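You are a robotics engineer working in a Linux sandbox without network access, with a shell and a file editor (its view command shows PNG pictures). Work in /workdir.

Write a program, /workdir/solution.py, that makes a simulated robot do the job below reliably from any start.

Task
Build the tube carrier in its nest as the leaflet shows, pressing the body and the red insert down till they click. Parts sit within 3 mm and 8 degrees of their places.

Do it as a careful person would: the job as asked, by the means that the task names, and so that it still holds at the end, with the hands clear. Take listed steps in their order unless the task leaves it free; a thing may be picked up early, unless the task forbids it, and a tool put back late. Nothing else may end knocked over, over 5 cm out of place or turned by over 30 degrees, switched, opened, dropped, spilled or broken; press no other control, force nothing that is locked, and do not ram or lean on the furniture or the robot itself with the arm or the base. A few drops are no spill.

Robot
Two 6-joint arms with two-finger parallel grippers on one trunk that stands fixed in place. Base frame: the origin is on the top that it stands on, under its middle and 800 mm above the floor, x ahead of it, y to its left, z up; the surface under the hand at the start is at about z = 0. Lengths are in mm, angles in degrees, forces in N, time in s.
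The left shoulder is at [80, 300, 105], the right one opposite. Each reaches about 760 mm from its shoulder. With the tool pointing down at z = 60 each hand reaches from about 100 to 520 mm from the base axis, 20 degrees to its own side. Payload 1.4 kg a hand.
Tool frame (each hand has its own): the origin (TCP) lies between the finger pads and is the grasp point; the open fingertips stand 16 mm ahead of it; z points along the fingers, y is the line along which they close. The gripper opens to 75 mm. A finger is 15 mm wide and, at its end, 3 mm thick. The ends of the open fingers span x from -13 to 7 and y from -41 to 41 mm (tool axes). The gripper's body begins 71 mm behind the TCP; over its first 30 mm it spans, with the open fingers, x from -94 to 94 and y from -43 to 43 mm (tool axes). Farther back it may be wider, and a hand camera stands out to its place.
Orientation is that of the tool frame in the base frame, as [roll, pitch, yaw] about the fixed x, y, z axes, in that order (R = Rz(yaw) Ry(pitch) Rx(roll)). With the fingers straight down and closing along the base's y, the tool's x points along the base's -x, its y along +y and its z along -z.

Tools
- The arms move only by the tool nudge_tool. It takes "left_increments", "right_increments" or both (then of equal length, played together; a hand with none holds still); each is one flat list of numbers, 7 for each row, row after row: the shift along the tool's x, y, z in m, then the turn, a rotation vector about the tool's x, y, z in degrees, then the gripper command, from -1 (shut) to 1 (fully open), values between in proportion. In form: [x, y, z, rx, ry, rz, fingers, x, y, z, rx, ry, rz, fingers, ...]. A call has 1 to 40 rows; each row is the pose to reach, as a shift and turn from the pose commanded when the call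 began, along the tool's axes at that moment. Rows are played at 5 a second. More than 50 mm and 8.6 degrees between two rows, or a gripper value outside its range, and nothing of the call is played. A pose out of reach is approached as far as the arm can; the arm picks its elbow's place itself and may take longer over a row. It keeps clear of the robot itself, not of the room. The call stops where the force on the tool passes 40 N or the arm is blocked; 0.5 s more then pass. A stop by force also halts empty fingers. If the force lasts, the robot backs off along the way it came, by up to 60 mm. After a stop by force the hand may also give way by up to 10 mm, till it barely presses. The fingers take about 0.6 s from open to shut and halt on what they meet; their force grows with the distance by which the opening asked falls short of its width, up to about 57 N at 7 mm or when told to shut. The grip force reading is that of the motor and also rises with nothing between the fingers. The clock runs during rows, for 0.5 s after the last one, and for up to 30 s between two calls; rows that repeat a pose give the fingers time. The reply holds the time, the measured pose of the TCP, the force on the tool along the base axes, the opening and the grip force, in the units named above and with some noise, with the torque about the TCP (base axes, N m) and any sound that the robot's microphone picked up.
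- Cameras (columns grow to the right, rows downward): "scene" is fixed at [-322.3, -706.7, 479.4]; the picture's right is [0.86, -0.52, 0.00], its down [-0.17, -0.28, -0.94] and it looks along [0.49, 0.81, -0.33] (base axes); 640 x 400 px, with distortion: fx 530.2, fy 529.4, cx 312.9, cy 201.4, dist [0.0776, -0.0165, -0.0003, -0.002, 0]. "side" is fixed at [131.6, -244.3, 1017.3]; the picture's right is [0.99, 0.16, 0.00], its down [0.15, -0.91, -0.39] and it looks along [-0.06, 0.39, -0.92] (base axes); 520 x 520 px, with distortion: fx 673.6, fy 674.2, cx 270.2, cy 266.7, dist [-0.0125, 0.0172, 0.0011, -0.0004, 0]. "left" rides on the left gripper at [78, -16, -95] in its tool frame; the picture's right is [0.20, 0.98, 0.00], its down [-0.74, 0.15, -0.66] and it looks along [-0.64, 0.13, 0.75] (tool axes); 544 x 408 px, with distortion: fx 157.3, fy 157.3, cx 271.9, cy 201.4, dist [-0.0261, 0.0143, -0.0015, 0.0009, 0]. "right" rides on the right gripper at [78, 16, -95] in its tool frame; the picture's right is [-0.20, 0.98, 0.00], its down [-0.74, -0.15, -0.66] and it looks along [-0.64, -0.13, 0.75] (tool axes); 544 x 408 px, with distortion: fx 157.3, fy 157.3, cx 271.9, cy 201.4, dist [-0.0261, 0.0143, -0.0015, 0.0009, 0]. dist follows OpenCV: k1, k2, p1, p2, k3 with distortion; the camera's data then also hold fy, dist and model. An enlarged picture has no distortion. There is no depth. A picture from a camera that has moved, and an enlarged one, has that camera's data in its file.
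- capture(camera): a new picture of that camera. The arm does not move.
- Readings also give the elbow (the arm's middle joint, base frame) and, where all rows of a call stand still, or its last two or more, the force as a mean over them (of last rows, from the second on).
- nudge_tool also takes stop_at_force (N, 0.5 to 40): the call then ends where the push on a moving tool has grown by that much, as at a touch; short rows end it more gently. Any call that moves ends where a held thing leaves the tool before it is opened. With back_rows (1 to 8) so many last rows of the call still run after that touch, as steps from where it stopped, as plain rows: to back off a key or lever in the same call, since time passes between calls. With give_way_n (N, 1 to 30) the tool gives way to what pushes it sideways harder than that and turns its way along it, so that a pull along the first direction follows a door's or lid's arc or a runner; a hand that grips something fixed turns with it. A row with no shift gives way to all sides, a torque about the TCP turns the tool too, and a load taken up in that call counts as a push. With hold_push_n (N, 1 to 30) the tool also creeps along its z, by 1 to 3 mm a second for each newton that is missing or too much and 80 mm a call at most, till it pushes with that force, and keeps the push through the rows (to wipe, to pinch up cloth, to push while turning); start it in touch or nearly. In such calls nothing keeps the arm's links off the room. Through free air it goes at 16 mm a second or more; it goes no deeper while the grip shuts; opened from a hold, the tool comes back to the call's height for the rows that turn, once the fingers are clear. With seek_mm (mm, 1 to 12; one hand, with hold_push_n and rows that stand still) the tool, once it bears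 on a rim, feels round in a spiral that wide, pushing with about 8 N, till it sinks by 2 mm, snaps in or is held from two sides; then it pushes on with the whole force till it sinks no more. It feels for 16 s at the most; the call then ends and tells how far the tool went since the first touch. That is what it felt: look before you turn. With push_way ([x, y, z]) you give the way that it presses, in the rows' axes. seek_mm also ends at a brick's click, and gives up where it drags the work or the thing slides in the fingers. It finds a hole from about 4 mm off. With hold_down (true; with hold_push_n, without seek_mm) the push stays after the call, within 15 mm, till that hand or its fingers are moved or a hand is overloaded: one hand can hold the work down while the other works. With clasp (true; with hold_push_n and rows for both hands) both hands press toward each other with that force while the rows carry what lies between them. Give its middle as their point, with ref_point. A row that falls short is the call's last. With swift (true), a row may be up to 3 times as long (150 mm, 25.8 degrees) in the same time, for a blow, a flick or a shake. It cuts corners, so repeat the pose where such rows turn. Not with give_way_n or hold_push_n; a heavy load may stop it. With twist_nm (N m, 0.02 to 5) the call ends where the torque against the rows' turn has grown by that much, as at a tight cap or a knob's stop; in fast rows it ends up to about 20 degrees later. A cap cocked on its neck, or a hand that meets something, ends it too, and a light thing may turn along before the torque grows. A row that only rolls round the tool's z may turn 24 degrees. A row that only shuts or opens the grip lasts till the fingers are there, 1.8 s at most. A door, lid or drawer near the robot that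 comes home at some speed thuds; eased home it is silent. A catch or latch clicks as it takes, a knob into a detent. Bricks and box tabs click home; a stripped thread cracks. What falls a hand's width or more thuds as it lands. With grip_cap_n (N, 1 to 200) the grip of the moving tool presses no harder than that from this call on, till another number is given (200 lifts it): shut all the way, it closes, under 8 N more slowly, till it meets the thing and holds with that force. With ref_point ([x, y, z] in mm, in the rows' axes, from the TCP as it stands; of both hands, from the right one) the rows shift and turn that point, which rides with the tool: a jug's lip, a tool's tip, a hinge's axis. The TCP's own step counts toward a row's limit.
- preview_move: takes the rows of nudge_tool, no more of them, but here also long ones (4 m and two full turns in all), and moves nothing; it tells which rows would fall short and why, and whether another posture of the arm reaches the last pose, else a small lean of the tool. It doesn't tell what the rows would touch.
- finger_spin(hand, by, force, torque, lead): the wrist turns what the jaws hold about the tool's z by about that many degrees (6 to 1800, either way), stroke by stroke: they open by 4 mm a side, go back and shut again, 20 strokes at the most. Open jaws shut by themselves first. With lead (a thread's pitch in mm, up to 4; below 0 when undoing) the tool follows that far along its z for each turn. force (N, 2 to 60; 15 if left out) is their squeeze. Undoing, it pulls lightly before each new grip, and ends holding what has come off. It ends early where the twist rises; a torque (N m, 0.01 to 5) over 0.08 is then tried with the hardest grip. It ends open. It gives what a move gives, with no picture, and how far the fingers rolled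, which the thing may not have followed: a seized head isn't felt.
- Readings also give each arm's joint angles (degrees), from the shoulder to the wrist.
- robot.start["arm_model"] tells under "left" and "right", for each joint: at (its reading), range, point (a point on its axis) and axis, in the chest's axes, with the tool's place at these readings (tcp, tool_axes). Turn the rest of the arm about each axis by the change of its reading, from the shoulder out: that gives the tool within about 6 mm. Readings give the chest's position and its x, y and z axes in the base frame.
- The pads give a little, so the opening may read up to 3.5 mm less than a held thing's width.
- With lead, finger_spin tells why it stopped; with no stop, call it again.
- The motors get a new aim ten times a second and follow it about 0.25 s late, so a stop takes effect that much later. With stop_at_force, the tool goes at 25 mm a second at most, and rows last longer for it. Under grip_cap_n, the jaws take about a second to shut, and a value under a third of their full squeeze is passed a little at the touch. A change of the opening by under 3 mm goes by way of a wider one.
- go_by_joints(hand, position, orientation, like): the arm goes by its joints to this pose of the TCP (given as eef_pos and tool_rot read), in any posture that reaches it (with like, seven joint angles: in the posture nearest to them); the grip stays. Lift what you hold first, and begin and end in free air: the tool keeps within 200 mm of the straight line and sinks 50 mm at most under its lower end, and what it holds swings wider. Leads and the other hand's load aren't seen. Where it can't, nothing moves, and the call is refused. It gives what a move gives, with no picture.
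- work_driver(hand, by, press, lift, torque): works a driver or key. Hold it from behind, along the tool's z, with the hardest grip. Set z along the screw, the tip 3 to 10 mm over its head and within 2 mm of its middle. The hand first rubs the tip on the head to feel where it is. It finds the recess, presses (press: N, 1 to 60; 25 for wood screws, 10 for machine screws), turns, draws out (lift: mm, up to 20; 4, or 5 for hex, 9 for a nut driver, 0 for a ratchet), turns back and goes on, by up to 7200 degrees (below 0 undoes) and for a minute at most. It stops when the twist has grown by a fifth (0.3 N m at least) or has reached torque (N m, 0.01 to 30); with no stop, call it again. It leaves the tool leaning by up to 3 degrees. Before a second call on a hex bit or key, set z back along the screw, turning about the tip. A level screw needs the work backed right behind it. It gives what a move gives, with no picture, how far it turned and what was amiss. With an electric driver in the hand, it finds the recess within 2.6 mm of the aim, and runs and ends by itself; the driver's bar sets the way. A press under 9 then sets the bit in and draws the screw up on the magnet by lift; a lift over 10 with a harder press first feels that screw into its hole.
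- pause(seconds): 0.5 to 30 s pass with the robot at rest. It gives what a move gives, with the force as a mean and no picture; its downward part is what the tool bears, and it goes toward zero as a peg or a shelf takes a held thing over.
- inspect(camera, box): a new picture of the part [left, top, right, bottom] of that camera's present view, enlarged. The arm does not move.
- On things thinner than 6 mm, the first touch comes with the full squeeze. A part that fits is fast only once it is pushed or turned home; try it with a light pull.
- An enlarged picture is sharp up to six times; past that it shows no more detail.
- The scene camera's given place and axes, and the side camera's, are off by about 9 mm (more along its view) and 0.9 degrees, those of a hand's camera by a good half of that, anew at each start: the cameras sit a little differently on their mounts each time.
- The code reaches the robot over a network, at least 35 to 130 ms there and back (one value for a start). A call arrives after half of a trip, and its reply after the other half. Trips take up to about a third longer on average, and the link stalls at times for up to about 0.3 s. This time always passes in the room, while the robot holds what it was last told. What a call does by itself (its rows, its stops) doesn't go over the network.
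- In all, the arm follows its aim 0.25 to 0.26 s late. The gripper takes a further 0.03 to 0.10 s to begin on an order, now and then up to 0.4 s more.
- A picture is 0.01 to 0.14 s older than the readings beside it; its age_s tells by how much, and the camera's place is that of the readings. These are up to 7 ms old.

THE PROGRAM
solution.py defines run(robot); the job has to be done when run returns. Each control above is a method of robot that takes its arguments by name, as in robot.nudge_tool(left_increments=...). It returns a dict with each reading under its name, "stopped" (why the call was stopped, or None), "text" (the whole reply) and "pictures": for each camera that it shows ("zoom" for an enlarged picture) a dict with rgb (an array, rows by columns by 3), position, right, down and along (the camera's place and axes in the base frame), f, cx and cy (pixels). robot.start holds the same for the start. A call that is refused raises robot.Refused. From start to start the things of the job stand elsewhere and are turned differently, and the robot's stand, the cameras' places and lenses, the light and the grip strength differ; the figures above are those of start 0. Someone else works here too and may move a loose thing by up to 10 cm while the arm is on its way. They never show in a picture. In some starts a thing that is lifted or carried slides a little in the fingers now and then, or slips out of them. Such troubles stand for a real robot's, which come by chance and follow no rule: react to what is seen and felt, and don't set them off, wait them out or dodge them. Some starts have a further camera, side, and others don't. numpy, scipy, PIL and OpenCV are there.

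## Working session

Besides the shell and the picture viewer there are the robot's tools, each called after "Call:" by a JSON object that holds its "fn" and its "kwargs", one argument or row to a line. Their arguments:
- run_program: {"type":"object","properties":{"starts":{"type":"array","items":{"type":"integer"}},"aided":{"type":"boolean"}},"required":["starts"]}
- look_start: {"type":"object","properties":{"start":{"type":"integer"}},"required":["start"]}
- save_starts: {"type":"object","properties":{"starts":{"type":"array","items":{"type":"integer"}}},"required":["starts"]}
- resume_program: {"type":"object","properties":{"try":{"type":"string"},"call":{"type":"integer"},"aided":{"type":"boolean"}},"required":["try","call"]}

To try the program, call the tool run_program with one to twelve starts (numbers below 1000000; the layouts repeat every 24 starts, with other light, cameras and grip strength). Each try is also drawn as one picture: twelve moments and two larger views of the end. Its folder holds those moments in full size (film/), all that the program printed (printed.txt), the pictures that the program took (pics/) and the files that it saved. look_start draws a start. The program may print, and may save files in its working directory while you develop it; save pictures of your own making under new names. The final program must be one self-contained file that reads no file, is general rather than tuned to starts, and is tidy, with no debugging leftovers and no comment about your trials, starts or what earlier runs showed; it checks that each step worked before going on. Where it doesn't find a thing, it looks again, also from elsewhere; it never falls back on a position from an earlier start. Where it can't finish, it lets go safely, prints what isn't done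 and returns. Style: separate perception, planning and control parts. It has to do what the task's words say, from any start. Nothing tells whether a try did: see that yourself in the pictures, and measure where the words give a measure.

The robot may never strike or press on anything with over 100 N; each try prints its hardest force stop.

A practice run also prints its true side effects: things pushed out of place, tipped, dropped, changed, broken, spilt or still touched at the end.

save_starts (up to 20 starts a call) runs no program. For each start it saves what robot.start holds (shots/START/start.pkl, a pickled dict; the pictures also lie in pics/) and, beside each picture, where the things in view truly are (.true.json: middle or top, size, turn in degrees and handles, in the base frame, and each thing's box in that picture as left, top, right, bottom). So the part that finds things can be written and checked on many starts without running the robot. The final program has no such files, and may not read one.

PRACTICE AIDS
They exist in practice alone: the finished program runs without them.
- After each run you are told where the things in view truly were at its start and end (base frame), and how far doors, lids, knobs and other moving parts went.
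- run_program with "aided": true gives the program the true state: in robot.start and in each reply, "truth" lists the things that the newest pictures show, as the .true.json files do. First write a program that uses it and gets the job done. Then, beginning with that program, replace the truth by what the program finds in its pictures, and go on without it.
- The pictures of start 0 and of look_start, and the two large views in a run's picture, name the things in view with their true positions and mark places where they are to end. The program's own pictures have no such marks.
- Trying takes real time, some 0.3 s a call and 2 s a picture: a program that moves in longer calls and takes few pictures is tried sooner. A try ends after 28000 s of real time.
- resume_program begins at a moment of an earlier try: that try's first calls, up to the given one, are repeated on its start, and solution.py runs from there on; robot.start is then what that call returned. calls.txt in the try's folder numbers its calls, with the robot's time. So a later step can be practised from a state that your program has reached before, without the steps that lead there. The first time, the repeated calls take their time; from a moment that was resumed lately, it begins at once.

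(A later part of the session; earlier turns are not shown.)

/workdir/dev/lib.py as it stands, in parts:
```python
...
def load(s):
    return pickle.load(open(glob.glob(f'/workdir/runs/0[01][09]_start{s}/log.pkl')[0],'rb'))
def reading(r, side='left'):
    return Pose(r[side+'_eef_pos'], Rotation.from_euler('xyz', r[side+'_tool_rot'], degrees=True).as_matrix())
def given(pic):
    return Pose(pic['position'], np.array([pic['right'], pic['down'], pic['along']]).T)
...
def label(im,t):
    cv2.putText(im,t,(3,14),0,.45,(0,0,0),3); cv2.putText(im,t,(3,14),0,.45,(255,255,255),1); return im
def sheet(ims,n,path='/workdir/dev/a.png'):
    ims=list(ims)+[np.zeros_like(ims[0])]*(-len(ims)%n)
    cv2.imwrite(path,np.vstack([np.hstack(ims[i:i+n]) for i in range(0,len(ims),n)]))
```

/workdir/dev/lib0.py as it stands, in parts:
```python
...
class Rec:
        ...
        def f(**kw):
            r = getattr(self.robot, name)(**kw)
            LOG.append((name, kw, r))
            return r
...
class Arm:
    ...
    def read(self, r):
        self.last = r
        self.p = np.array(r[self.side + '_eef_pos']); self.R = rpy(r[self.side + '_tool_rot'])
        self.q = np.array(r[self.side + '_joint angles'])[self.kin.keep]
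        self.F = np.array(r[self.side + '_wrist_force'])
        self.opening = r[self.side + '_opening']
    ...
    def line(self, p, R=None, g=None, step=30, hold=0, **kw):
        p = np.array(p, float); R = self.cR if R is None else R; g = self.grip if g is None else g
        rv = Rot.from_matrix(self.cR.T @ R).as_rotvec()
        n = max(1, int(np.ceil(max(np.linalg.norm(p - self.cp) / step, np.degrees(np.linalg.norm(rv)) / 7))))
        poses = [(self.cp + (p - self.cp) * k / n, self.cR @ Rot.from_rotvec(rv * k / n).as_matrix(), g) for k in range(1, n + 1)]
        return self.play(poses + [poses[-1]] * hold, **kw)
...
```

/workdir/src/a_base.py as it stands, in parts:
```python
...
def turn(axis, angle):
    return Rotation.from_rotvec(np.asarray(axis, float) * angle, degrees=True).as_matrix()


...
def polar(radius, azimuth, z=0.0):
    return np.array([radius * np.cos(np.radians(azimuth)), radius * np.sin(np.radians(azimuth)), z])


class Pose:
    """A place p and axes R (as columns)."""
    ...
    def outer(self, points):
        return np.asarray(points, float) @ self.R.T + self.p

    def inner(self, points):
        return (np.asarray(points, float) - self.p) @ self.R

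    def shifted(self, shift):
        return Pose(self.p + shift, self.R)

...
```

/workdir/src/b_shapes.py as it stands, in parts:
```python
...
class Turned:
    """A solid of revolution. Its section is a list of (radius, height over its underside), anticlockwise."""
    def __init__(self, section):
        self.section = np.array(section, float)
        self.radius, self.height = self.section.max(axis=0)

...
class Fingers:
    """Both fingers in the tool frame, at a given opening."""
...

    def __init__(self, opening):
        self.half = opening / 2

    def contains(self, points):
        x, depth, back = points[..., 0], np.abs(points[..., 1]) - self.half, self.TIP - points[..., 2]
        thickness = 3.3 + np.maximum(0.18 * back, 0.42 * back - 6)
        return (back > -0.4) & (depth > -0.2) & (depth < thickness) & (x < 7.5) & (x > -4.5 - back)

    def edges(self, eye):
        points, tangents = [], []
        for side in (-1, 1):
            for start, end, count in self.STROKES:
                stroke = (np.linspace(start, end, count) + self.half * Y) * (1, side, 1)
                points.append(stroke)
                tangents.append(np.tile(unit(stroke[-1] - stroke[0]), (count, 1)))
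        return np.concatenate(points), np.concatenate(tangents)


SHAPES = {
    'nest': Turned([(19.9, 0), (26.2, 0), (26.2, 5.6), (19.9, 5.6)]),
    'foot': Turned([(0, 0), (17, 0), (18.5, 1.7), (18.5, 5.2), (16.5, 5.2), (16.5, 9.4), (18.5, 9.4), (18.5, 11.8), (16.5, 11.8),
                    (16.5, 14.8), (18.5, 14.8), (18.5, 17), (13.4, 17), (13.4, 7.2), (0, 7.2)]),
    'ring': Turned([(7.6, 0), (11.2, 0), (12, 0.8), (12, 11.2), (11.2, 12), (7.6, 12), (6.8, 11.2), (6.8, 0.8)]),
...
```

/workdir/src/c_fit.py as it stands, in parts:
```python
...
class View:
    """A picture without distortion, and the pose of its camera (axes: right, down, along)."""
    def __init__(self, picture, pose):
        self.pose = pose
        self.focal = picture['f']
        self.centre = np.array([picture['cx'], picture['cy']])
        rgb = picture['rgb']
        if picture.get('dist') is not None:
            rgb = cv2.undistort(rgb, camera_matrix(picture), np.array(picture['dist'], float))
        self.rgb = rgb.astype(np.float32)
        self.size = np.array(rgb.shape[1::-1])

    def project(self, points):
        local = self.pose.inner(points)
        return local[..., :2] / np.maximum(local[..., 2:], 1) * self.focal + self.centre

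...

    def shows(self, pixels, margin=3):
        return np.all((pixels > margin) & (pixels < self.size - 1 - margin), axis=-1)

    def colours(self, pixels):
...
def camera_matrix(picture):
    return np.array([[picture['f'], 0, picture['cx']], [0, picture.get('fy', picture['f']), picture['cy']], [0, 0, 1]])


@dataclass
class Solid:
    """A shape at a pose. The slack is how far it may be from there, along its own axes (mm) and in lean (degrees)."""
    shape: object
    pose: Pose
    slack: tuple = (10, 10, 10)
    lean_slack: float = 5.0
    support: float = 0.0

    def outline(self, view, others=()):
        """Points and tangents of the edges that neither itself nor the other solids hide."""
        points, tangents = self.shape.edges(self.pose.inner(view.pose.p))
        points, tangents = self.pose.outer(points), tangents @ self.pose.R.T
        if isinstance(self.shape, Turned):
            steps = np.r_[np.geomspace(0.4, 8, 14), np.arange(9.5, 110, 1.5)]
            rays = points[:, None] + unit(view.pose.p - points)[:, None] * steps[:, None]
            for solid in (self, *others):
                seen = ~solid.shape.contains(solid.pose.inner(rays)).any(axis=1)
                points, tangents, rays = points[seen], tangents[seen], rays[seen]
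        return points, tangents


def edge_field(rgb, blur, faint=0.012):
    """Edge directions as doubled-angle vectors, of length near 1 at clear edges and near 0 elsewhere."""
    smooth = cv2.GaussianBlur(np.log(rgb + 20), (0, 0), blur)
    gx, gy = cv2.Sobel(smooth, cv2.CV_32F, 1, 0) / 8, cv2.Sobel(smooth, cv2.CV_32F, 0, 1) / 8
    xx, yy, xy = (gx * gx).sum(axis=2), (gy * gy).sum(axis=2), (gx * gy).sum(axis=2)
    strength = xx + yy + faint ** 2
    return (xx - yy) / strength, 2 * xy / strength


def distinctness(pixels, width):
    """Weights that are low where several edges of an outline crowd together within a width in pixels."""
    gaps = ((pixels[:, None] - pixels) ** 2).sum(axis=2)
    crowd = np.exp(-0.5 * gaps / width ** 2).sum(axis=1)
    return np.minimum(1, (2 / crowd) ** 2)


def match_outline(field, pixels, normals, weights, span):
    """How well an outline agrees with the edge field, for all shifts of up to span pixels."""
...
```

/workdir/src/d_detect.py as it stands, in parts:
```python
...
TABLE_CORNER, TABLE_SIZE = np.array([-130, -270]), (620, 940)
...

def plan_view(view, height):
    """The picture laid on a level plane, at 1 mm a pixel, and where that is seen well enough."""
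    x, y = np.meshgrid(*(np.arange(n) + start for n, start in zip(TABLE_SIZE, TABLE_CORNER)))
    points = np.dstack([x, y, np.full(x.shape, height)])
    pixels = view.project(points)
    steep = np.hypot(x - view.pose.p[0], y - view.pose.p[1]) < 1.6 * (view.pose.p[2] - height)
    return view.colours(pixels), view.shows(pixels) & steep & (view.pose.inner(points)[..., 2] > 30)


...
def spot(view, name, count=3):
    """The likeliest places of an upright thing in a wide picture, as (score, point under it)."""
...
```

```bash
cd /workdir; cat > dev/an7.py <<'EOF'
exec(open('/workdir/dev/lib.py').read())
mounts={s:Pose(*m) for s,m in pickle.load(open('dev/mounts.pkl','rb')).items()}
ims=[]
for s in (0,4,14,19):
    L=load(s); views=[]
    for n,k,r in L:
        if n=='nudge_tool': hand=reading(r)
        if n=='capture': views.append(View(r['pictures']['left'],hand@mounts[s]))
    st=L[0][2]
    for v in views[2:5]+[View(st['pictures']['side'],given(st['pictures']['side']))]:
        c=v.project([0,0,30.]); half=max(60,min(130,v.focal*110/v.pose.inner([0,0,30.])[2])); k=200/half
        M=np.array([[k,0,200-k*c[0]],[0,k,200-k*c[1]]])
        im=cv2.warpAffine((255*(v.rgb[:,:,::-1]/255)**.7).astype('uint8'),M,(400,400),flags=cv2.INTER_CUBIC)
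        for r_,z in ((50,0),(50,45)):
            for a in range(0,360,10):
                q=M@np.r_[v.project(polar(r_,a,z)),1]; cv2.circle(im,(int(q[0]),int(q[1])),1,(0,255,255),-1)
        ims.append(label(im,str(s)))
sheet(ims,4)
EOF
python dev/an7.py
```

```text
(no output)
```

View /workdir/dev/a.png

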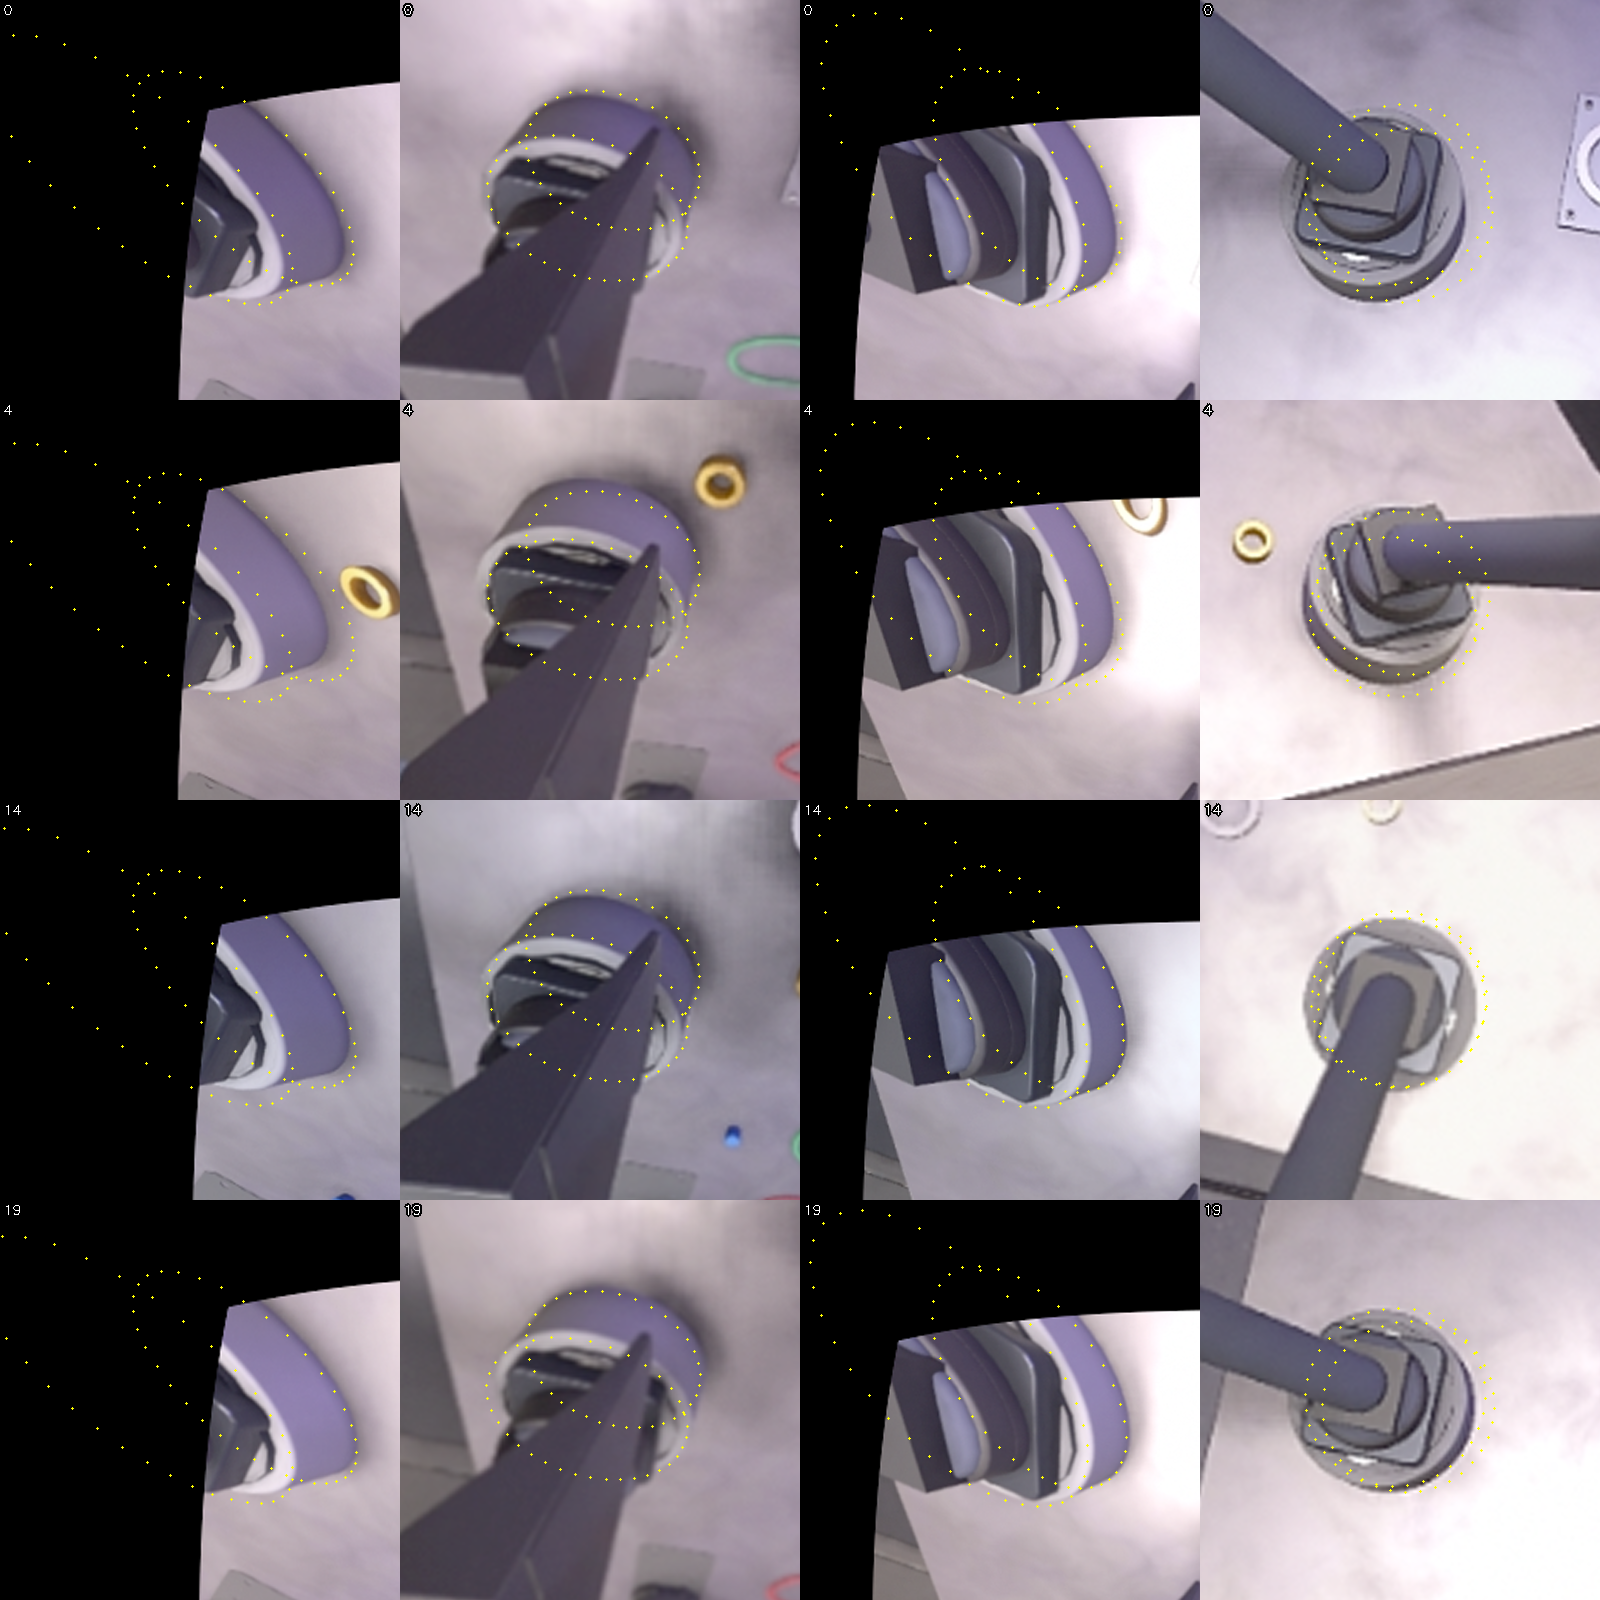

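```bash
cd /workdir; python - <<'EOF'
p='src/c_fit.py'; s=open(p).read()
s=s.replace('''            rgb = cv2.undistort(rgb, camera_matrix(picture), np.array(picture['dist'], float))
        self.rgb = rgb.astype(np.float32)
        self.size = np.array(rgb.shape[1::-1])
''','''            ideal = camera_matrix({**picture, 'fy': self.focal})
            maps = cv2.initUndistortRectifyMap(camera_matrix(picture), np.array(picture['dist'], float), None, ideal,
                                               rgb.shape[1::-1], cv2.CV_32FC1)
            rgb = cv2.remap(rgb, *maps, cv2.INTER_CUBIC, borderMode=cv2.BORDER_REPLICATE)
            self.clear = self.shows(np.dstack(maps)).astype(np.uint8)
        self.rgb = rgb.astype(np.float32)
''')
s=s.replace('''        rgb = picture['rgb']
        if picture''','''        rgb = picture['rgb']
        self.size = np.array(rgb.shape[1::-1])
        self.clear = np.ones(rgb.shape[:2], np.uint8)
        if picture''')
s=s.replace('''    def shows(self, pixels, margin=3):
        return np.all((pixels > margin) & (pixels < self.size - 1 - margin), axis=-1)
''','''    def cover(self, points):
        """Notes that the hull of these points hides what lies behind it."""
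        cv2.fillConvexPoly(self.clear, cv2.convexHull(self.project(points).astype(np.int32)), 0)

    def shows(self, pixels):
        inside = np.all((pixels > 3) & (pixels < self.size - 4), axis=-1)
        column, row = np.moveaxis(np.clip(pixels, 0, self.size - 1).astype(int), -1, 0)
        return inside & (self.clear[row, column] > 0)
''')
open(p,'w').write(s)
p='src/b_shapes.py'; s=open(p).read()
s=s.replace('''    def __init__(self, opening):
        self.half = opening / 2

    def contains(self, points):
        x, depth, back = points[..., 0], np.abs(points[..., 1]) - self.half, self.TIP - points[..., 2]
        thickness = 3.3 + np.maximum(0.18 * back, 0.42 * back - 6)
        return (back > -0.4) & (depth > -0.2) & (depth < thickness) & (x < 7.5) & (x > -4.5 - back)
''','''    def __init__(self, opening):
        self.half = opening / 2

    @staticmethod
    def section(back):
        """A finger's least x and its thickness, so far behind its tip."""
        return np.maximum(-4.5 - np.maximum(0.9 * back, 1.5 * back - 28), -94), 3.3 + np.maximum(0.18 * back, 0.42 * back - 6)

    def contains(self, points):
        x, depth, back = points[..., 0], np.abs(points[..., 1]) - self.half, self.TIP - points[..., 2]
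        least_x, thickness = self.section(back)
        return (back > -0.4) & (depth > -0.2) & (depth < thickness) & (x < 7.5) & (x > least_x)

    def surface(self, side):
        """Points over both faces of one finger."""
        points = []
        for back in (0, 6, 13, 21, 30, 40, 51, 63, 75, 87):
            least_x, thickness = self.section(back)
            for x in np.linspace(least_x, 7, 3 + back // 15):
                points += [(x, side * (self.half + depth), self.TIP - back) for depth in (0, min(thickness, 28))]
        return np.array(points)
''')
s=s.replace("SHAPES = {\n","SHAPES = {\n    'trunk': Turned([(0, 0), (50, 0), (50, 45), (0, 45)]),\n")
open(p,'w').write(s)
p='src/d_detect.py'; s=open(p).read()
s=s.replace("def plan_view(view, height):","def plan_view(view, height, slant=1.6):").replace("< 1.6 * (view","< slant * (view")
s+='''@dataclass
class Leaflet:
    """The leaning leaflet, as an obstacle: the frame's y runs along its lower edge and x points behind it."""
    frame: Pose
    span: tuple
    WIDTH, HEIGHT, SLOPE = 420, 270, 0.505

    def distance(self, points):
        x, y, z = np.moveaxis(self.frame.inner(points), -1, 0)
        outside = np.stack([(self.SLOPE * z - x) / np.hypot(1, self.SLOPE), self.span[0] - y, y - self.span[1], z - self.HEIGHT])
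        return np.linalg.norm(np.maximum(outside, 0), axis=0) + np.minimum(outside.max(axis=0), 0)


def find_leaflet(view):
    """The leaflet by its lower edge: the nearest long straight line across the table. What is hidden counts to it."""
    rgb, seen = plan_view(view, 0, slant=2.4)
    cos2, sin2 = edge_field(rgb, 1.2, 0.015)
    offsets, steps = np.arange(200, 470), np.arange(-520, 420, 2)
    window, lines = Leaflet.WIDTH // 2, []
    for yaw in np.arange(-30, 30, 0.5):
        frame = Pose((0, 300, 0), turn(Z, yaw))
        grid = frame.outer(np.dstack([*np.meshgrid(offsets, steps, indexing='ij'), np.zeros((len(offsets), len(steps)))]))
        u, v = np.moveaxis((grid[..., :2] - TABLE_CORNER).astype(np.float32), -1, 0)
        agreement = cos2 * np.cos(np.radians(2 * yaw)) + sin2 * np.sin(np.radians(2 * yaw))
        votes = cv2.remap(np.where(seen, np.maximum(agreement, 0) - 0.3, 0).astype(np.float32), u, v, cv2.INTER_LINEAR)
        sums = np.cumsum(votes, axis=1)
        lines += [(row.max(), frame.shifted(offset * frame.R[:, 0]), row)
                  for offset, row in zip(offsets, sums[:, window:] - sums[:, :-window]) if row.max() > 20]
    if not lines:
        return None
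    best = max(lines, key=lambda line: line[0])
    middle = best[1].outer((steps[best[2].argmax()] + window) * Y)
    nearest = max(line[1].inner(middle)[0] for line in lines if line[0] > 0.5 * best[0])
    score, frame, row = max((line for line in lines if line[1].inner(middle)[0] > nearest - 4), key=lambda line: line[0])
    starts = steps[:-window][row > score - 3]
    return Leaflet(frame, (starts.min(), starts.max() + Leaflet.WIDTH))


'''
open(p,'w').write(s)
EOF
cat >> dev/lib.py <<'EOF'
def wide_view(pic, hand, mount, opening=75):
    v=View(pic,hand@mount); f=Fingers(opening)
    for side in (-1,1): v.cover(hand.outer(f.surface(side)))
    v.cover(hand.outer([(x,y,z) for x in (-94,7) for y in (-45,45) for z in (-62,-101)]))
    return v
def survey_views(s):
    mounts={s:Pose(*m) for s,m in pickle.load(open('/workdir/dev/mounts.pkl','rb')).items()}
    L=load(s); st=L[0][2]
    views=[wide_view(st['pictures']['left'],reading(st),mounts[s])]
    for n,k,r in L:
        if n=='nudge_tool': hand=reading(r)
        if n=='capture': views.append(wide_view(r['pictures']['left'],hand,mounts[s]))
    return {t['name'].split()[-1]:t for t in st['truth']},views
EOF
cat > dev/an8.py <<'EOF'
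exec(open('/workdir/dev/lib.py').read())
for s in map(int,sys.argv[1:]):
    T,views=survey_views(s)
    t=T['leaflet']; d=polar(1,t['yaw']); d*=np.sign(d[1]); nrm=np.array([d[1],-d[0],0])
    cs=[np.r_[t['centre'][:2],0]-nrm*t['size'][1]/2+e*d*210 for e in (-1,1)]
    txt=''
    for v in [views[i] for i in (0,2,3)]:
        lf=find_leaflet(v)
        if lf is None: txt+=' | None'; continue
        a,b=lf.frame.inner(cs)
        txt+=' | x %4.0f %4.0f over %4.0f %4.0f'%(a[0],b[0],a[1]-lf.span[0],lf.span[1]-b[1])
    print(s,txt,flush=True)
EOF
time (python dev/an8.py $(seq 0 11) > /tmp/a & python dev/an8.py $(seq 12 23) > /tmp/b; wait); cat /tmp/a /tmp/b
```

```text
0  | x    8    4 over   16    6 | x   10    6 over   16    4 | x    9    2 over   15   15
1  | x   11   19 over   10   12 | x   18   18 over   13   15 | x   13    2 over   -4   44
2  | x    6    6 over   24   -2 | x    3    6 over   25   -1 | x    4   15 over   27    7
3  | x   10  -12 over    1   32 | x   -7   -4 over   44  -16 | x    8   22 over   62  -27
4  | x    6   14 over   29    1 | x    5   16 over   34   -6 | x    5   31 over   22    9
5  | x    4    4 over   29   -5 | x    3    3 over   31   -5 | x    3   14 over   35   -3
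6  | x   -6    9 over    4   16 | x   -4   11 over    0   18 | x   -7    8 over    4   18
7  | x  -30    3 over   10   16 | x  -34    6 over    9   13 | x  -20   24 over    0   20
8  | x   17    6 over    2   22 | x   23    5 over    2   28 | x    0  -18 over    8   24
9  | x   11   11 over   21    5 | x   12   12 over   23    5 | x   10    2 over   15   21
10  | x   16    5 over   25   -3 | x   17    6 over   37   -5 | x   13    2 over   23    3
11  | x   22   -3 over   14   18 | x   24   -6 over   20   15 | x    1   -6 over   25   -3
12  | x    1   23 over   34   -3 | x    3   21 over   25   12 | x   12   34 over   10   23
13  | x    6   13 over    6   20 | x    4   11 over    2   22 | x  -11   15 over   20   13
14  | x   17   -2 over   13    9 | x   18   -1 over   33   11 | x    3  -11 over   20   -2
15  | x   27    1 over   13    8 | x   30   12 over   34   16 | x   14  -23 over   19   15
16  | x   16  -25 over  -11   47 | x  -14   38 over  109  -64 | x    5   78 over   54   12
17  | x    3   -0 over    7   11 | x    3   -0 over   15   13 | x   -8   -0 over   24   -4
18  | x   35   -9 over   27   -2 | x   34  -10 over   43  -16 | x    7    3 over   87  -55
19  | x   10    6 over   17    5 | x   12    8 over   17   11 | x   11   -4 over   13   18
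20  | x    6    2 over   25   -3 | x    5    1 over   23    1 | x    7    7 over   26   -8
21  | x   -5   39 over   16   10 | x   -9   46 over   56    7 | x   -4   76 over   47   33
22  | x   -4   14 over   31   -4 | x   -6   16 over   40   -5 | x   10   36 over   23   10
23  | x    4    8 over   19    1 | x    5    9 over   19    1 | x   -2   17 over   25    6
real	1m27.551s
user	2m41.490s
sys	0m3.582s
```

```bash
cd /workdir; python - <<'EOF'
p='src/d_detect.py'; s=open(p).read()
i=s.index('def find_leaflet')
s=s[:i]+'''def find_leaflet(view):
    """The leaflet by its lower edge: the nearest long straight line across the table. What is hidden counts to it."""
    rgb, seen = plan_view(view, 0, slant=2.4)
    field = np.dstack([*edge_field(rgb, 1.2, 0.015), seen]).astype(np.float32)
    offsets, steps = np.arange(190, 480), np.arange(-520, 420, 4)
    window, lines = Leaflet.WIDTH // 4, []
    for yaw in np.arange(-32, 32, 0.5):
        frame = Pose((0, 300, 0), turn(Z, yaw))
        warp = np.column_stack([4 * frame.R[:2, 1], frame.R[:2, 0], frame.outer((offsets[0], steps[0], 0))[:2] - TABLE_CORNER])
        cos2, sin2, seen = cv2.split(cv2.warpAffine(field, warp, (len(steps), len(offsets)), flags=cv2.INTER_LINEAR | cv2.WARP_INVERSE_MAP))
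        sums = np.cumsum(seen * (np.maximum(cos2 * np.cos(np.radians(2 * yaw)) + sin2 * np.sin(np.radians(2 * yaw)), 0) - 0.3), axis=1)
        sums = sums[:, window:] - sums[:, :-window]
        lines += [(sums[i].max(), yaw, offsets[i], sums[i]) for i in np.nonzero(sums.max(axis=1) > 10)[0]]
    if not lines:
        return None
    best, yaw, _, _ = max(lines, key=lambda line: line[0])
    score, _, offset, row = min((line for line in lines if line[1] == yaw and line[0] > 0.6 * best), key=lambda line: line[2])
    starts = steps[:-window][row > score - 2]
    return Leaflet(Pose((0, 300, 0), turn(Z, yaw)) @ Pose(offset * X), (starts.min(), starts.max() + Leaflet.WIDTH))


'''
open(p,'w').write(s)
EOF
cat > dev/an8.py <<'EOF'
exec(open('/workdir/dev/lib.py').read())
ims=[]
for s in range(24):
    T,views=survey_views(s)
    for v in [views[i] for i in (0,3)]:
        lf=find_leaflet(v)
        rgb,seen=plan_view(v,0,2.4)
        im=np.clip(rgb[:,:,::-1]*np.where(seen,1,.5)[...,None],0,255).astype('uint8').copy()
        if lf:
            a,b=[(lf.frame.outer(y*Y)[:2]-TABLE_CORNER).astype(int) for y in lf.span]
            cv2.line(im,tuple(a),tuple(b),(0,255,0),2)
        ims.append(label(cv2.resize(im[170:,290:],None,fx=.45,fy=.45,interpolation=cv2.INTER_AREA),str(s)))
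sheet(ims,12)
EOF
time python dev/an8.py
```

```text
real	0m36.704s
user	0m36.501s
sys	0m2.146s
```

View /workdir/dev/a.png

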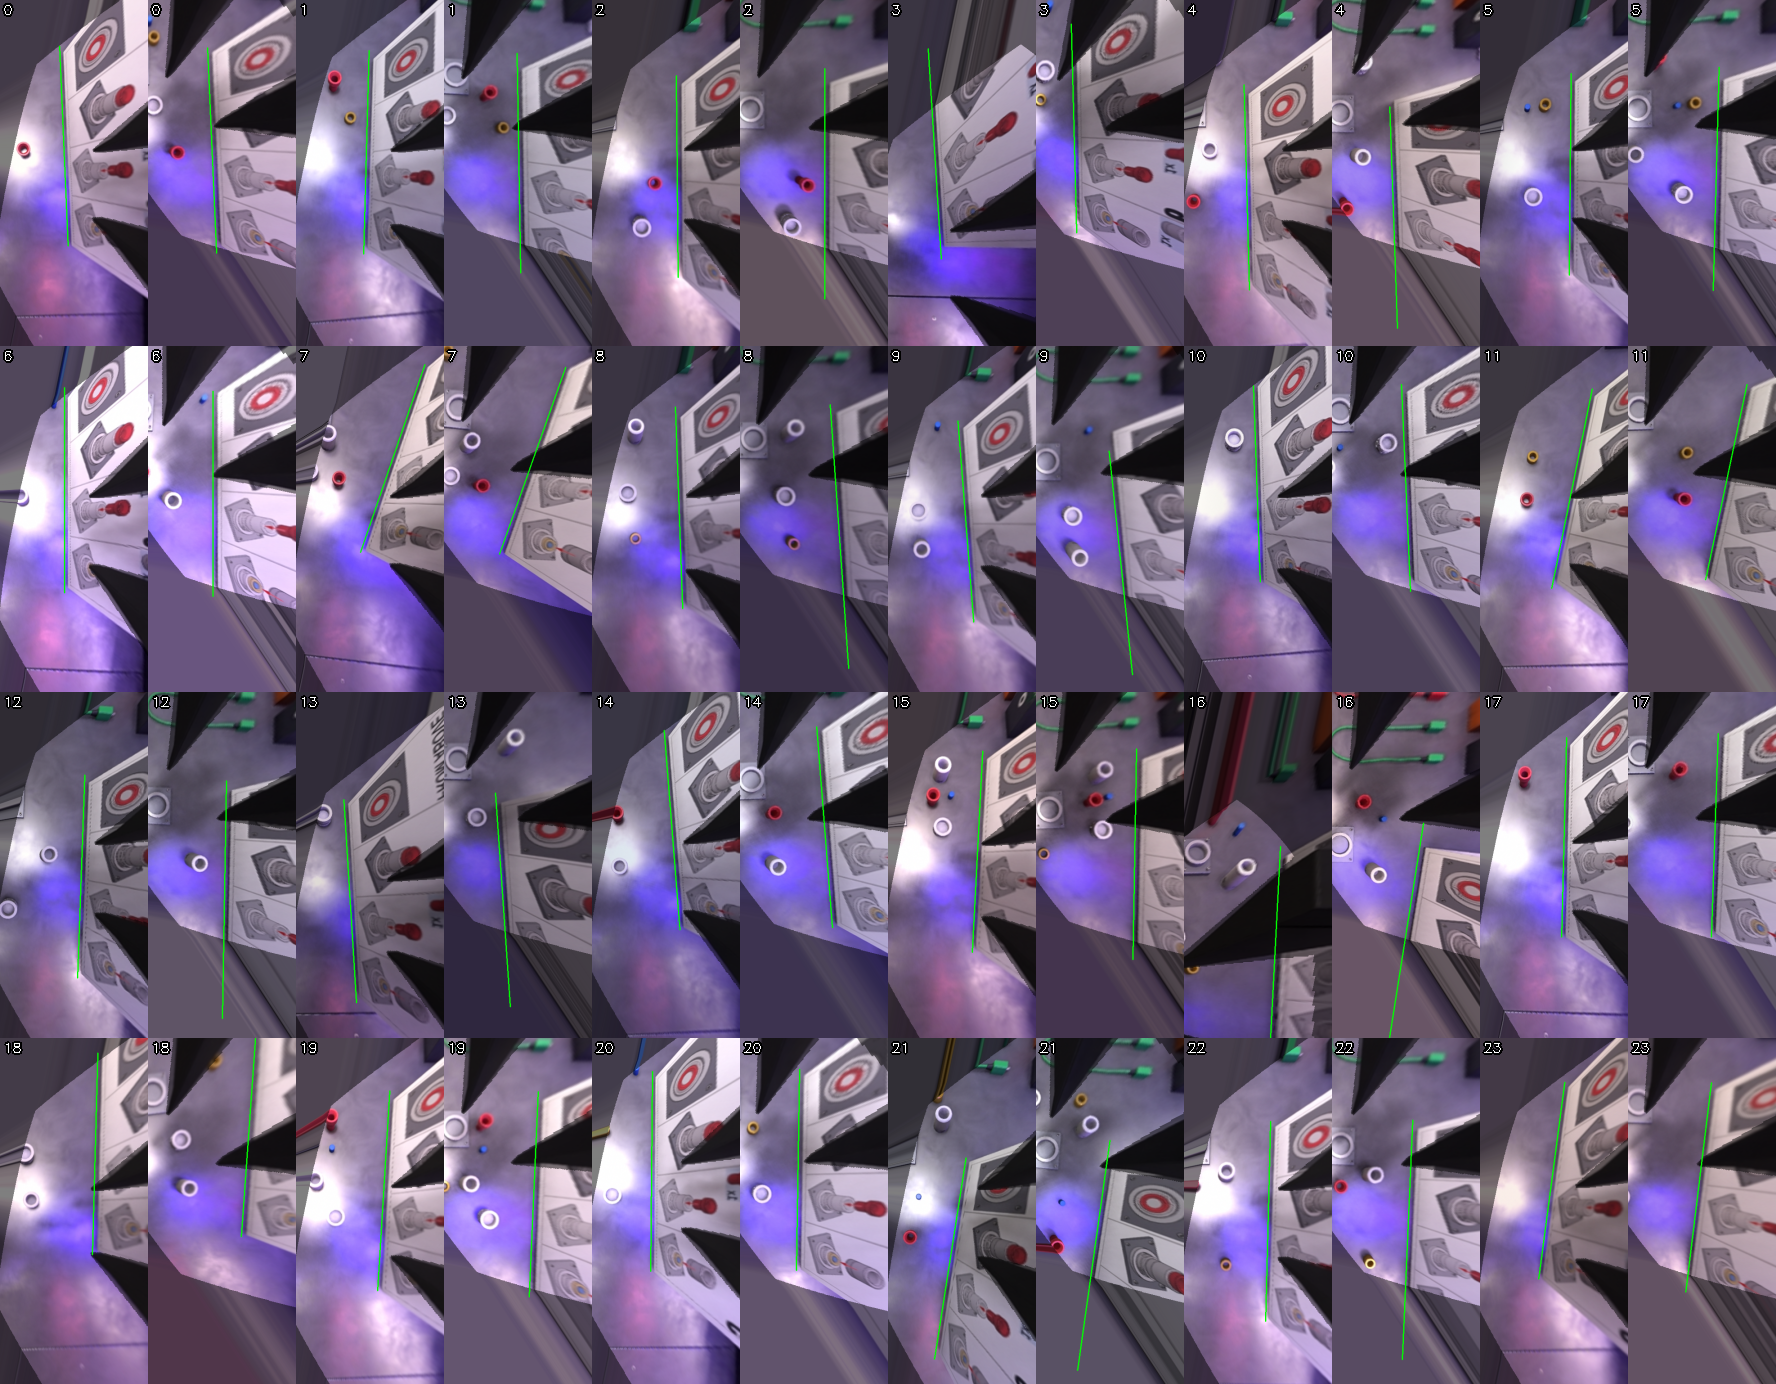

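```bash
cd /workdir; cat > dev/an9.py <<'EOF'
exec(open('/workdir/dev/lib.py').read())
for s in map(int,sys.argv[1:]):
    T,views=survey_views(s); txt=''
    lfs=[find_leaflet(v) for v in views[1:]]
    for name in ('nest','foot','ring','capsule','body','insert'):
        txt+=' | '+name[:3]; false=[]
        for v,lf in zip(views[1:],lfs):
            sp=[x for x in spot(v,name,8) if lf is None or lf.distance(x[1])>5][:3]
            if name=='nest':
                if sp and sp[0][0]>.45: txt+=' %.2f(%d,%d)'%(sp[0][0],*sp[0][1][:2])
                continue
            d=[np.linalg.norm(p[:2]-T[name]['centre'][:2]) for _,p in sp]
            hit=[i for i,x in enumerate(d) if x<36]
            if hit: txt+=' %.2f'%sp[hit[0]][0]+('#%d'%(hit[0]+1) if hit[0] else '')
            false+=[sp[i][0] for i,x in enumerate(d) if x>=36 and min(np.linalg.norm(sp[i][1][:2]-T[m]['centre'][:2]) for m in ('foot','body','ring','insert'))>30]
        if false: txt+=' f%.2f'%max(false)
    print(s,txt,flush=True)
EOF
time (python dev/an9.py $(seq 0 11) > /tmp/a & python dev/an9.py $(seq 12 23) > /tmp/b; wait); cat /tmp/a /tmp/b
```

```text
0  | nes 0.47(220,238) 0.93(130,49) 0.95(132,48) 0.63(135,51) | foo 0.54#2 0.94 0.92 0.56#3 f0.84 | rin 0.96#2 0.93#2 0.95 f0.27 | cap 0.87 0.79 0.92 f0.48 | bod f0.77 | ins 0.89 0.95 0.94 f0.28
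1  | nes 0.78(180,70) 0.97(201,76) 0.94(194,73) | foo 0.93 0.94 f0.91 | rin 0.95 0.97 0.74#2 f0.97 | cap 0.91 f0.49 | bod 0.95 0.63#3 f0.94 | ins 0.88 0.90 0.90 0.94 f0.25
2  | nes 0.80(266,399) 0.70(183,149) 0.92(181,145) 0.97(178,144) 0.56(182,-70) | foo 0.96 0.94 0.87#2 f0.81 | rin 0.96 0.93 0.39 f0.25 | cap 0.86 0.78 f0.49 | bod 0.95 0.97 f0.71 | ins 0.94 0.95 0.94 f0.28
3  | nes 0.53(188,88) 0.91(119,-38) 0.92(105,-31) 0.76(112,-22) | foo 0.68#2 0.94 0.95 f0.95 | rin 0.94 0.88 0.91 f0.94 | cap 0.82#2 0.93 f0.87 | bod 0.74#3 0.97 f0.93 | ins 0.50#2 f0.79
4  | nes 0.76(178,145) 0.89(175,153) 0.96(180,160) 0.68(229,51) | foo 0.83#2 0.87 f0.80 | rin 0.96 0.96 0.40 f0.25 | cap 0.84 0.90 f0.42 | bod 0.96 0.97 0.96 f0.56 | ins 0.92 0.95 0.90 f0.29
5  | nes 0.78(272,337) 0.73(275,330) 0.87(179,143) 0.96(175,140) 0.57(182,139) | foo 0.96 0.94 0.94#2 f0.81 | rin 0.96 0.96 0.97 0.97 f0.27 | cap 0.93 0.92 0.91 0.77 f0.43 | bod 0.80#3 0.97 0.90#2 f0.75 | ins 0.55#2 0.91 0.92 f0.78
6  | nes 0.81(139,49) 0.96(139,46) | foo f0.83 | rin 0.95 f0.28 | cap 0.84 0.81 0.85 0.85 f0.46 | bod 0.75 0.97 0.80#2 f0.67 | ins 0.90 0.89 f0.27
7  | nes 0.68(194,190) 0.72(185,46) 0.75(178,58) 0.92(169,48) | foo 0.92#2 0.88#2 0.94#2 f0.70 | rin 0.96 0.95 0.95 f0.54 | cap 0.83 0.79 0.91 f0.43 | bod 0.97 0.98 0.98 0.97 f0.59 | ins 0.94 0.94 0.93 f0.29
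8  | nes 0.69(235,232) 0.95(187,110) 0.97(201,102) 0.94(194,108) | foo 0.95 0.96 0.95 f0.95 | rin 0.96 0.95 0.97 f0.51 | cap 0.90 0.84 0.88 f0.53 | bod 0.97 0.97 0.97 0.98 f0.63 | ins 0.93 0.92 0.91 f0.34
9  | nes 0.65(234,333) 0.68(176,149) 0.91(180,158) 0.97(190,159) 0.57(186,-53) | foo 0.95#2 0.94#2 f0.81 | rin 0.69#2 0.92 f0.26 | cap 0.93 0.91 0.81 0.92 f0.43 | bod 0.98 0.97 0.97 f0.69 | ins 0.98 0.91 f0.30
10  | nes 0.67(272,114) 0.92(175,51) 0.59(155,171) 0.91(187,55) | foo 0.89 0.93 0.85#2 0.91 f0.76 | rin 0.95 f0.32 | cap 0.89 0.91 0.77 f0.44 | bod 0.86#3 0.97 f0.43 | ins 0.86 0.87 0.93 f0.26
11  | nes 0.53(262,244) 0.82(181,47) 0.70(82,126) 0.93(187,44) | foo 0.95 f0.83 | rin 0.95 0.97 0.97 0.96 f0.29 | cap 0.90 0.90 0.66 f0.46 | bod 0.97 0.95 0.90 f0.65 | ins 0.92 0.94 0.91 f0.28
12  | nes 0.55(194,376) 0.77(183,144) 0.90(177,153) 0.96(179,164) 0.56(183,-54) | foo 0.91 0.95#2 f0.83 | rin 0.75#2 0.90#2 f0.29 | cap 0.80 0.91 0.94 f0.45 | bod 0.84#2 0.97 0.98 f0.72 | ins 0.33#3 0.94 0.93 f0.28
13  | nes 0.66(221,182) 0.86(187,56) 0.72(237,181) | foo 0.94 0.97 0.95 f0.49 | rin 0.90#2 f0.22 | cap 0.92 f0.48 | bod 0.97 0.95#2 f0.44 | ins 0.95 0.90 0.97 f0.25
14  | nes 0.52(226,283) 0.91(182,99) 0.97(187,90) 0.91(191,97) | foo 0.84#3 0.96 f0.86 | rin 0.95 0.95#2 0.50#2 f0.30 | cap 0.92 0.79 0.53 f0.43 | bod 0.91 0.97 f0.63 | ins 0.95 0.93 0.94 0.70 f0.36
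15  | nes 0.73(277,203) 0.91(186,162) 0.97(204,154) 0.58(329,85) | foo 0.94 0.92 0.94#2 f0.97 | rin 0.49#2 0.95 0.91#2 f0.93 | cap 0.91 0.85 0.92 0.92 f0.48 | bod 0.96 0.95 0.96 0.98 f0.45 | ins 0.94 0.91 0.90 0.93 f0.35
16  | nes 0.60(135,445) 0.65(267,304) 0.92(175,238) 0.72(161,237) | foo 0.94#2 0.91#2 f0.81 | rin 0.96 0.96 f0.43 | cap 0.92 0.87 0.92 f0.44 | bod 0.97 0.98 0.97 f0.67 | ins 0.93 0.90 0.94 0.87 f0.80
17  | nes 0.80(182,46) 0.72(108,85) 0.89(183,40) | foo 0.86 0.95#2 0.49#3 f0.72 | rin 0.96 0.93 f0.33 | cap 0.91 0.88 0.85 f0.43 | bod 0.97 f0.61 | ins 0.90 0.88 0.88 0.94 f0.27
18  | nes 0.77(216,156) 0.95(169,28) 0.74(159,12) 0.93(181,26) | foo 0.94 0.94#2 0.91 f0.86 | rin 0.85 f0.75 | cap 0.93 0.89 f0.51 | bod 0.93 0.97 f0.95 | ins 0.88 f0.66
19  | nes 0.72(241,294) 0.67(245,296) 0.93(181,104) 0.96(187,102) 0.89(187,103) | foo 0.90 0.94 0.89#2 f0.80 | rin 0.53#2 0.88#2 0.95 f0.31 | cap 0.91 0.92 0.91 0.68 f0.41 | bod 0.93 0.97 0.97 f0.64 | ins 0.89 0.91 0.93 0.96 f0.38
20  | nes 0.57(204,250) 0.95(128,41) 0.96(126,41) 0.74(131,47) | foo 0.84 0.95 0.93#2 f0.88 | rin 0.96 0.92 0.95 0.94 f0.81 | cap 0.66 f0.52 | bod 0.76#3 0.97 f0.33 | ins 0.41#3 0.53#2 0.88 f0.23
21  | nes 0.50(226,343) 0.78(193,142) 0.89(179,150) 0.95(175,163) | foo 0.93#2 0.87#2 0.82 f0.78 | rin 0.97 0.95 0.96 f0.36 | cap 0.93 0.83 f0.39 | bod 0.97 0.97 0.97 f0.80 | ins 0.92 0.96 0.89 f0.78
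22  | nes 0.83(185,140) 0.87(176,142) 0.95(168,147) 0.56(173,141) | foo 0.84#2 0.96 f0.79 | rin 0.85 0.96 0.94 f0.29 | cap 0.88 f0.44 | bod 0.98 0.97 0.94 f0.51 | ins 0.89 0.93 0.95 f0.63
23  | nes 0.80(179,50) 0.64(181,53) 0.93(182,53) | foo 0.97 f0.78 | rin 0.95 0.96 0.49 f0.25 | cap 0.88 0.78 0.90 f0.48 | bod 0.95 f0.63 | ins 0.87 0.92 f0.31
real	3m58.779s
user	7m11.063s
sys	0m19.933s
```

```bash
cd /workdir; cat > dev/an10.py <<'EOF'
exec(open('/workdir/dev/lib.py').read())
ims=[]
for s,name in ((0,'body'),(6,'foot'),(3,'insert'),(20,'capsule')):
    T,views=survey_views(s); v=views[4 if s in(0,6) else 5]
    sp=spot(v,name,8); print(s,T[name]['centre'],sp)
    rgb,seen=plan_view(v,SHAPES[name].height)
    im=np.clip(rgb[:,:,::-1]*np.where(seen,1,.5)[...,None],0,255).astype('uint8').copy()
    for sc,p in sp: cv2.circle(im,tuple((p[:2]-TABLE_CORNER).astype(int)),2,(0,255,0),-1)
    ims.append(im[:560,:440])
sheet(ims,4)
EOF
python dev/an10.py
```

```text
0 [37.0, 160.0, 15.0] [(0.9166035056114197, array([216., 234.,   0.])), (0.8903794288635254, array([164., 140.,   0.])), (0.7707967162132263, array([125.,  60.,   0.])), (0.7548913955688477, array([ 37., 161.,   0.])), (0.7377933263778687, array([162.,   8.,   0.])), (0.4400985836982727, array([193., 227.,   0.])), (0.438204288482666, array([ 7., 48.,  0.])), (0.3971043825149536, array([153., -25.,   0.]))]
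6 [0.0, 160.0, 9.0] [(0.8358786106109619, array([151., 184.,   0.])), (0.8346081376075745, array([136.,  50.,   0.])), (0.7631334066390991, array([215., 244.,   0.])), (0.5880969762802124, array([  2., 158.,   0.])), (0.3945811986923218, array([192., 233.,   0.])), (0.38083526492118835, array([39., 23.,  0.])), (0.3636445999145508, array([-2., 37.,  0.])), (0.35881584882736206, array([362.,  92.,   0.]))]
3 [158.0, -106.0, 14.0] [(0.7116043567657471, array([154., 118.,   0.])), (0.5577201843261719, array([343., 179.,   0.])), (0.5380810499191284, array([162.,  72.,   0.])), (0.5296483039855957, array([286.,  56.,   0.])), (0.5147271752357483, array([301.,  55.,   0.])), (0.34440743923187256, array([171., -44.,   0.])), (0.22154778242111206, array([212.,  15.,   0.])), (0.2203693389892578, array([125., -20.,   0.]))]
20 [259.0, -15.0, 6.0] [(0.6620321273803711, array([250., -16.,   0.])), (0.6268569827079773, array([397.,  47.,   0.])), (0.6265223026275635, array([381.,  49.,   0.])), (0.5240059494972229, array([ 319., -144.,    0.])), (0.4699539244174957, array([184., 104.,   0.])), (0.3913709819316864, array([  45., -164.,    0.])), (0.337642103433609, array([335.,  93.,   0.])), (0.3367169499397278, array([ 0., 13.,  0.]))]
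```

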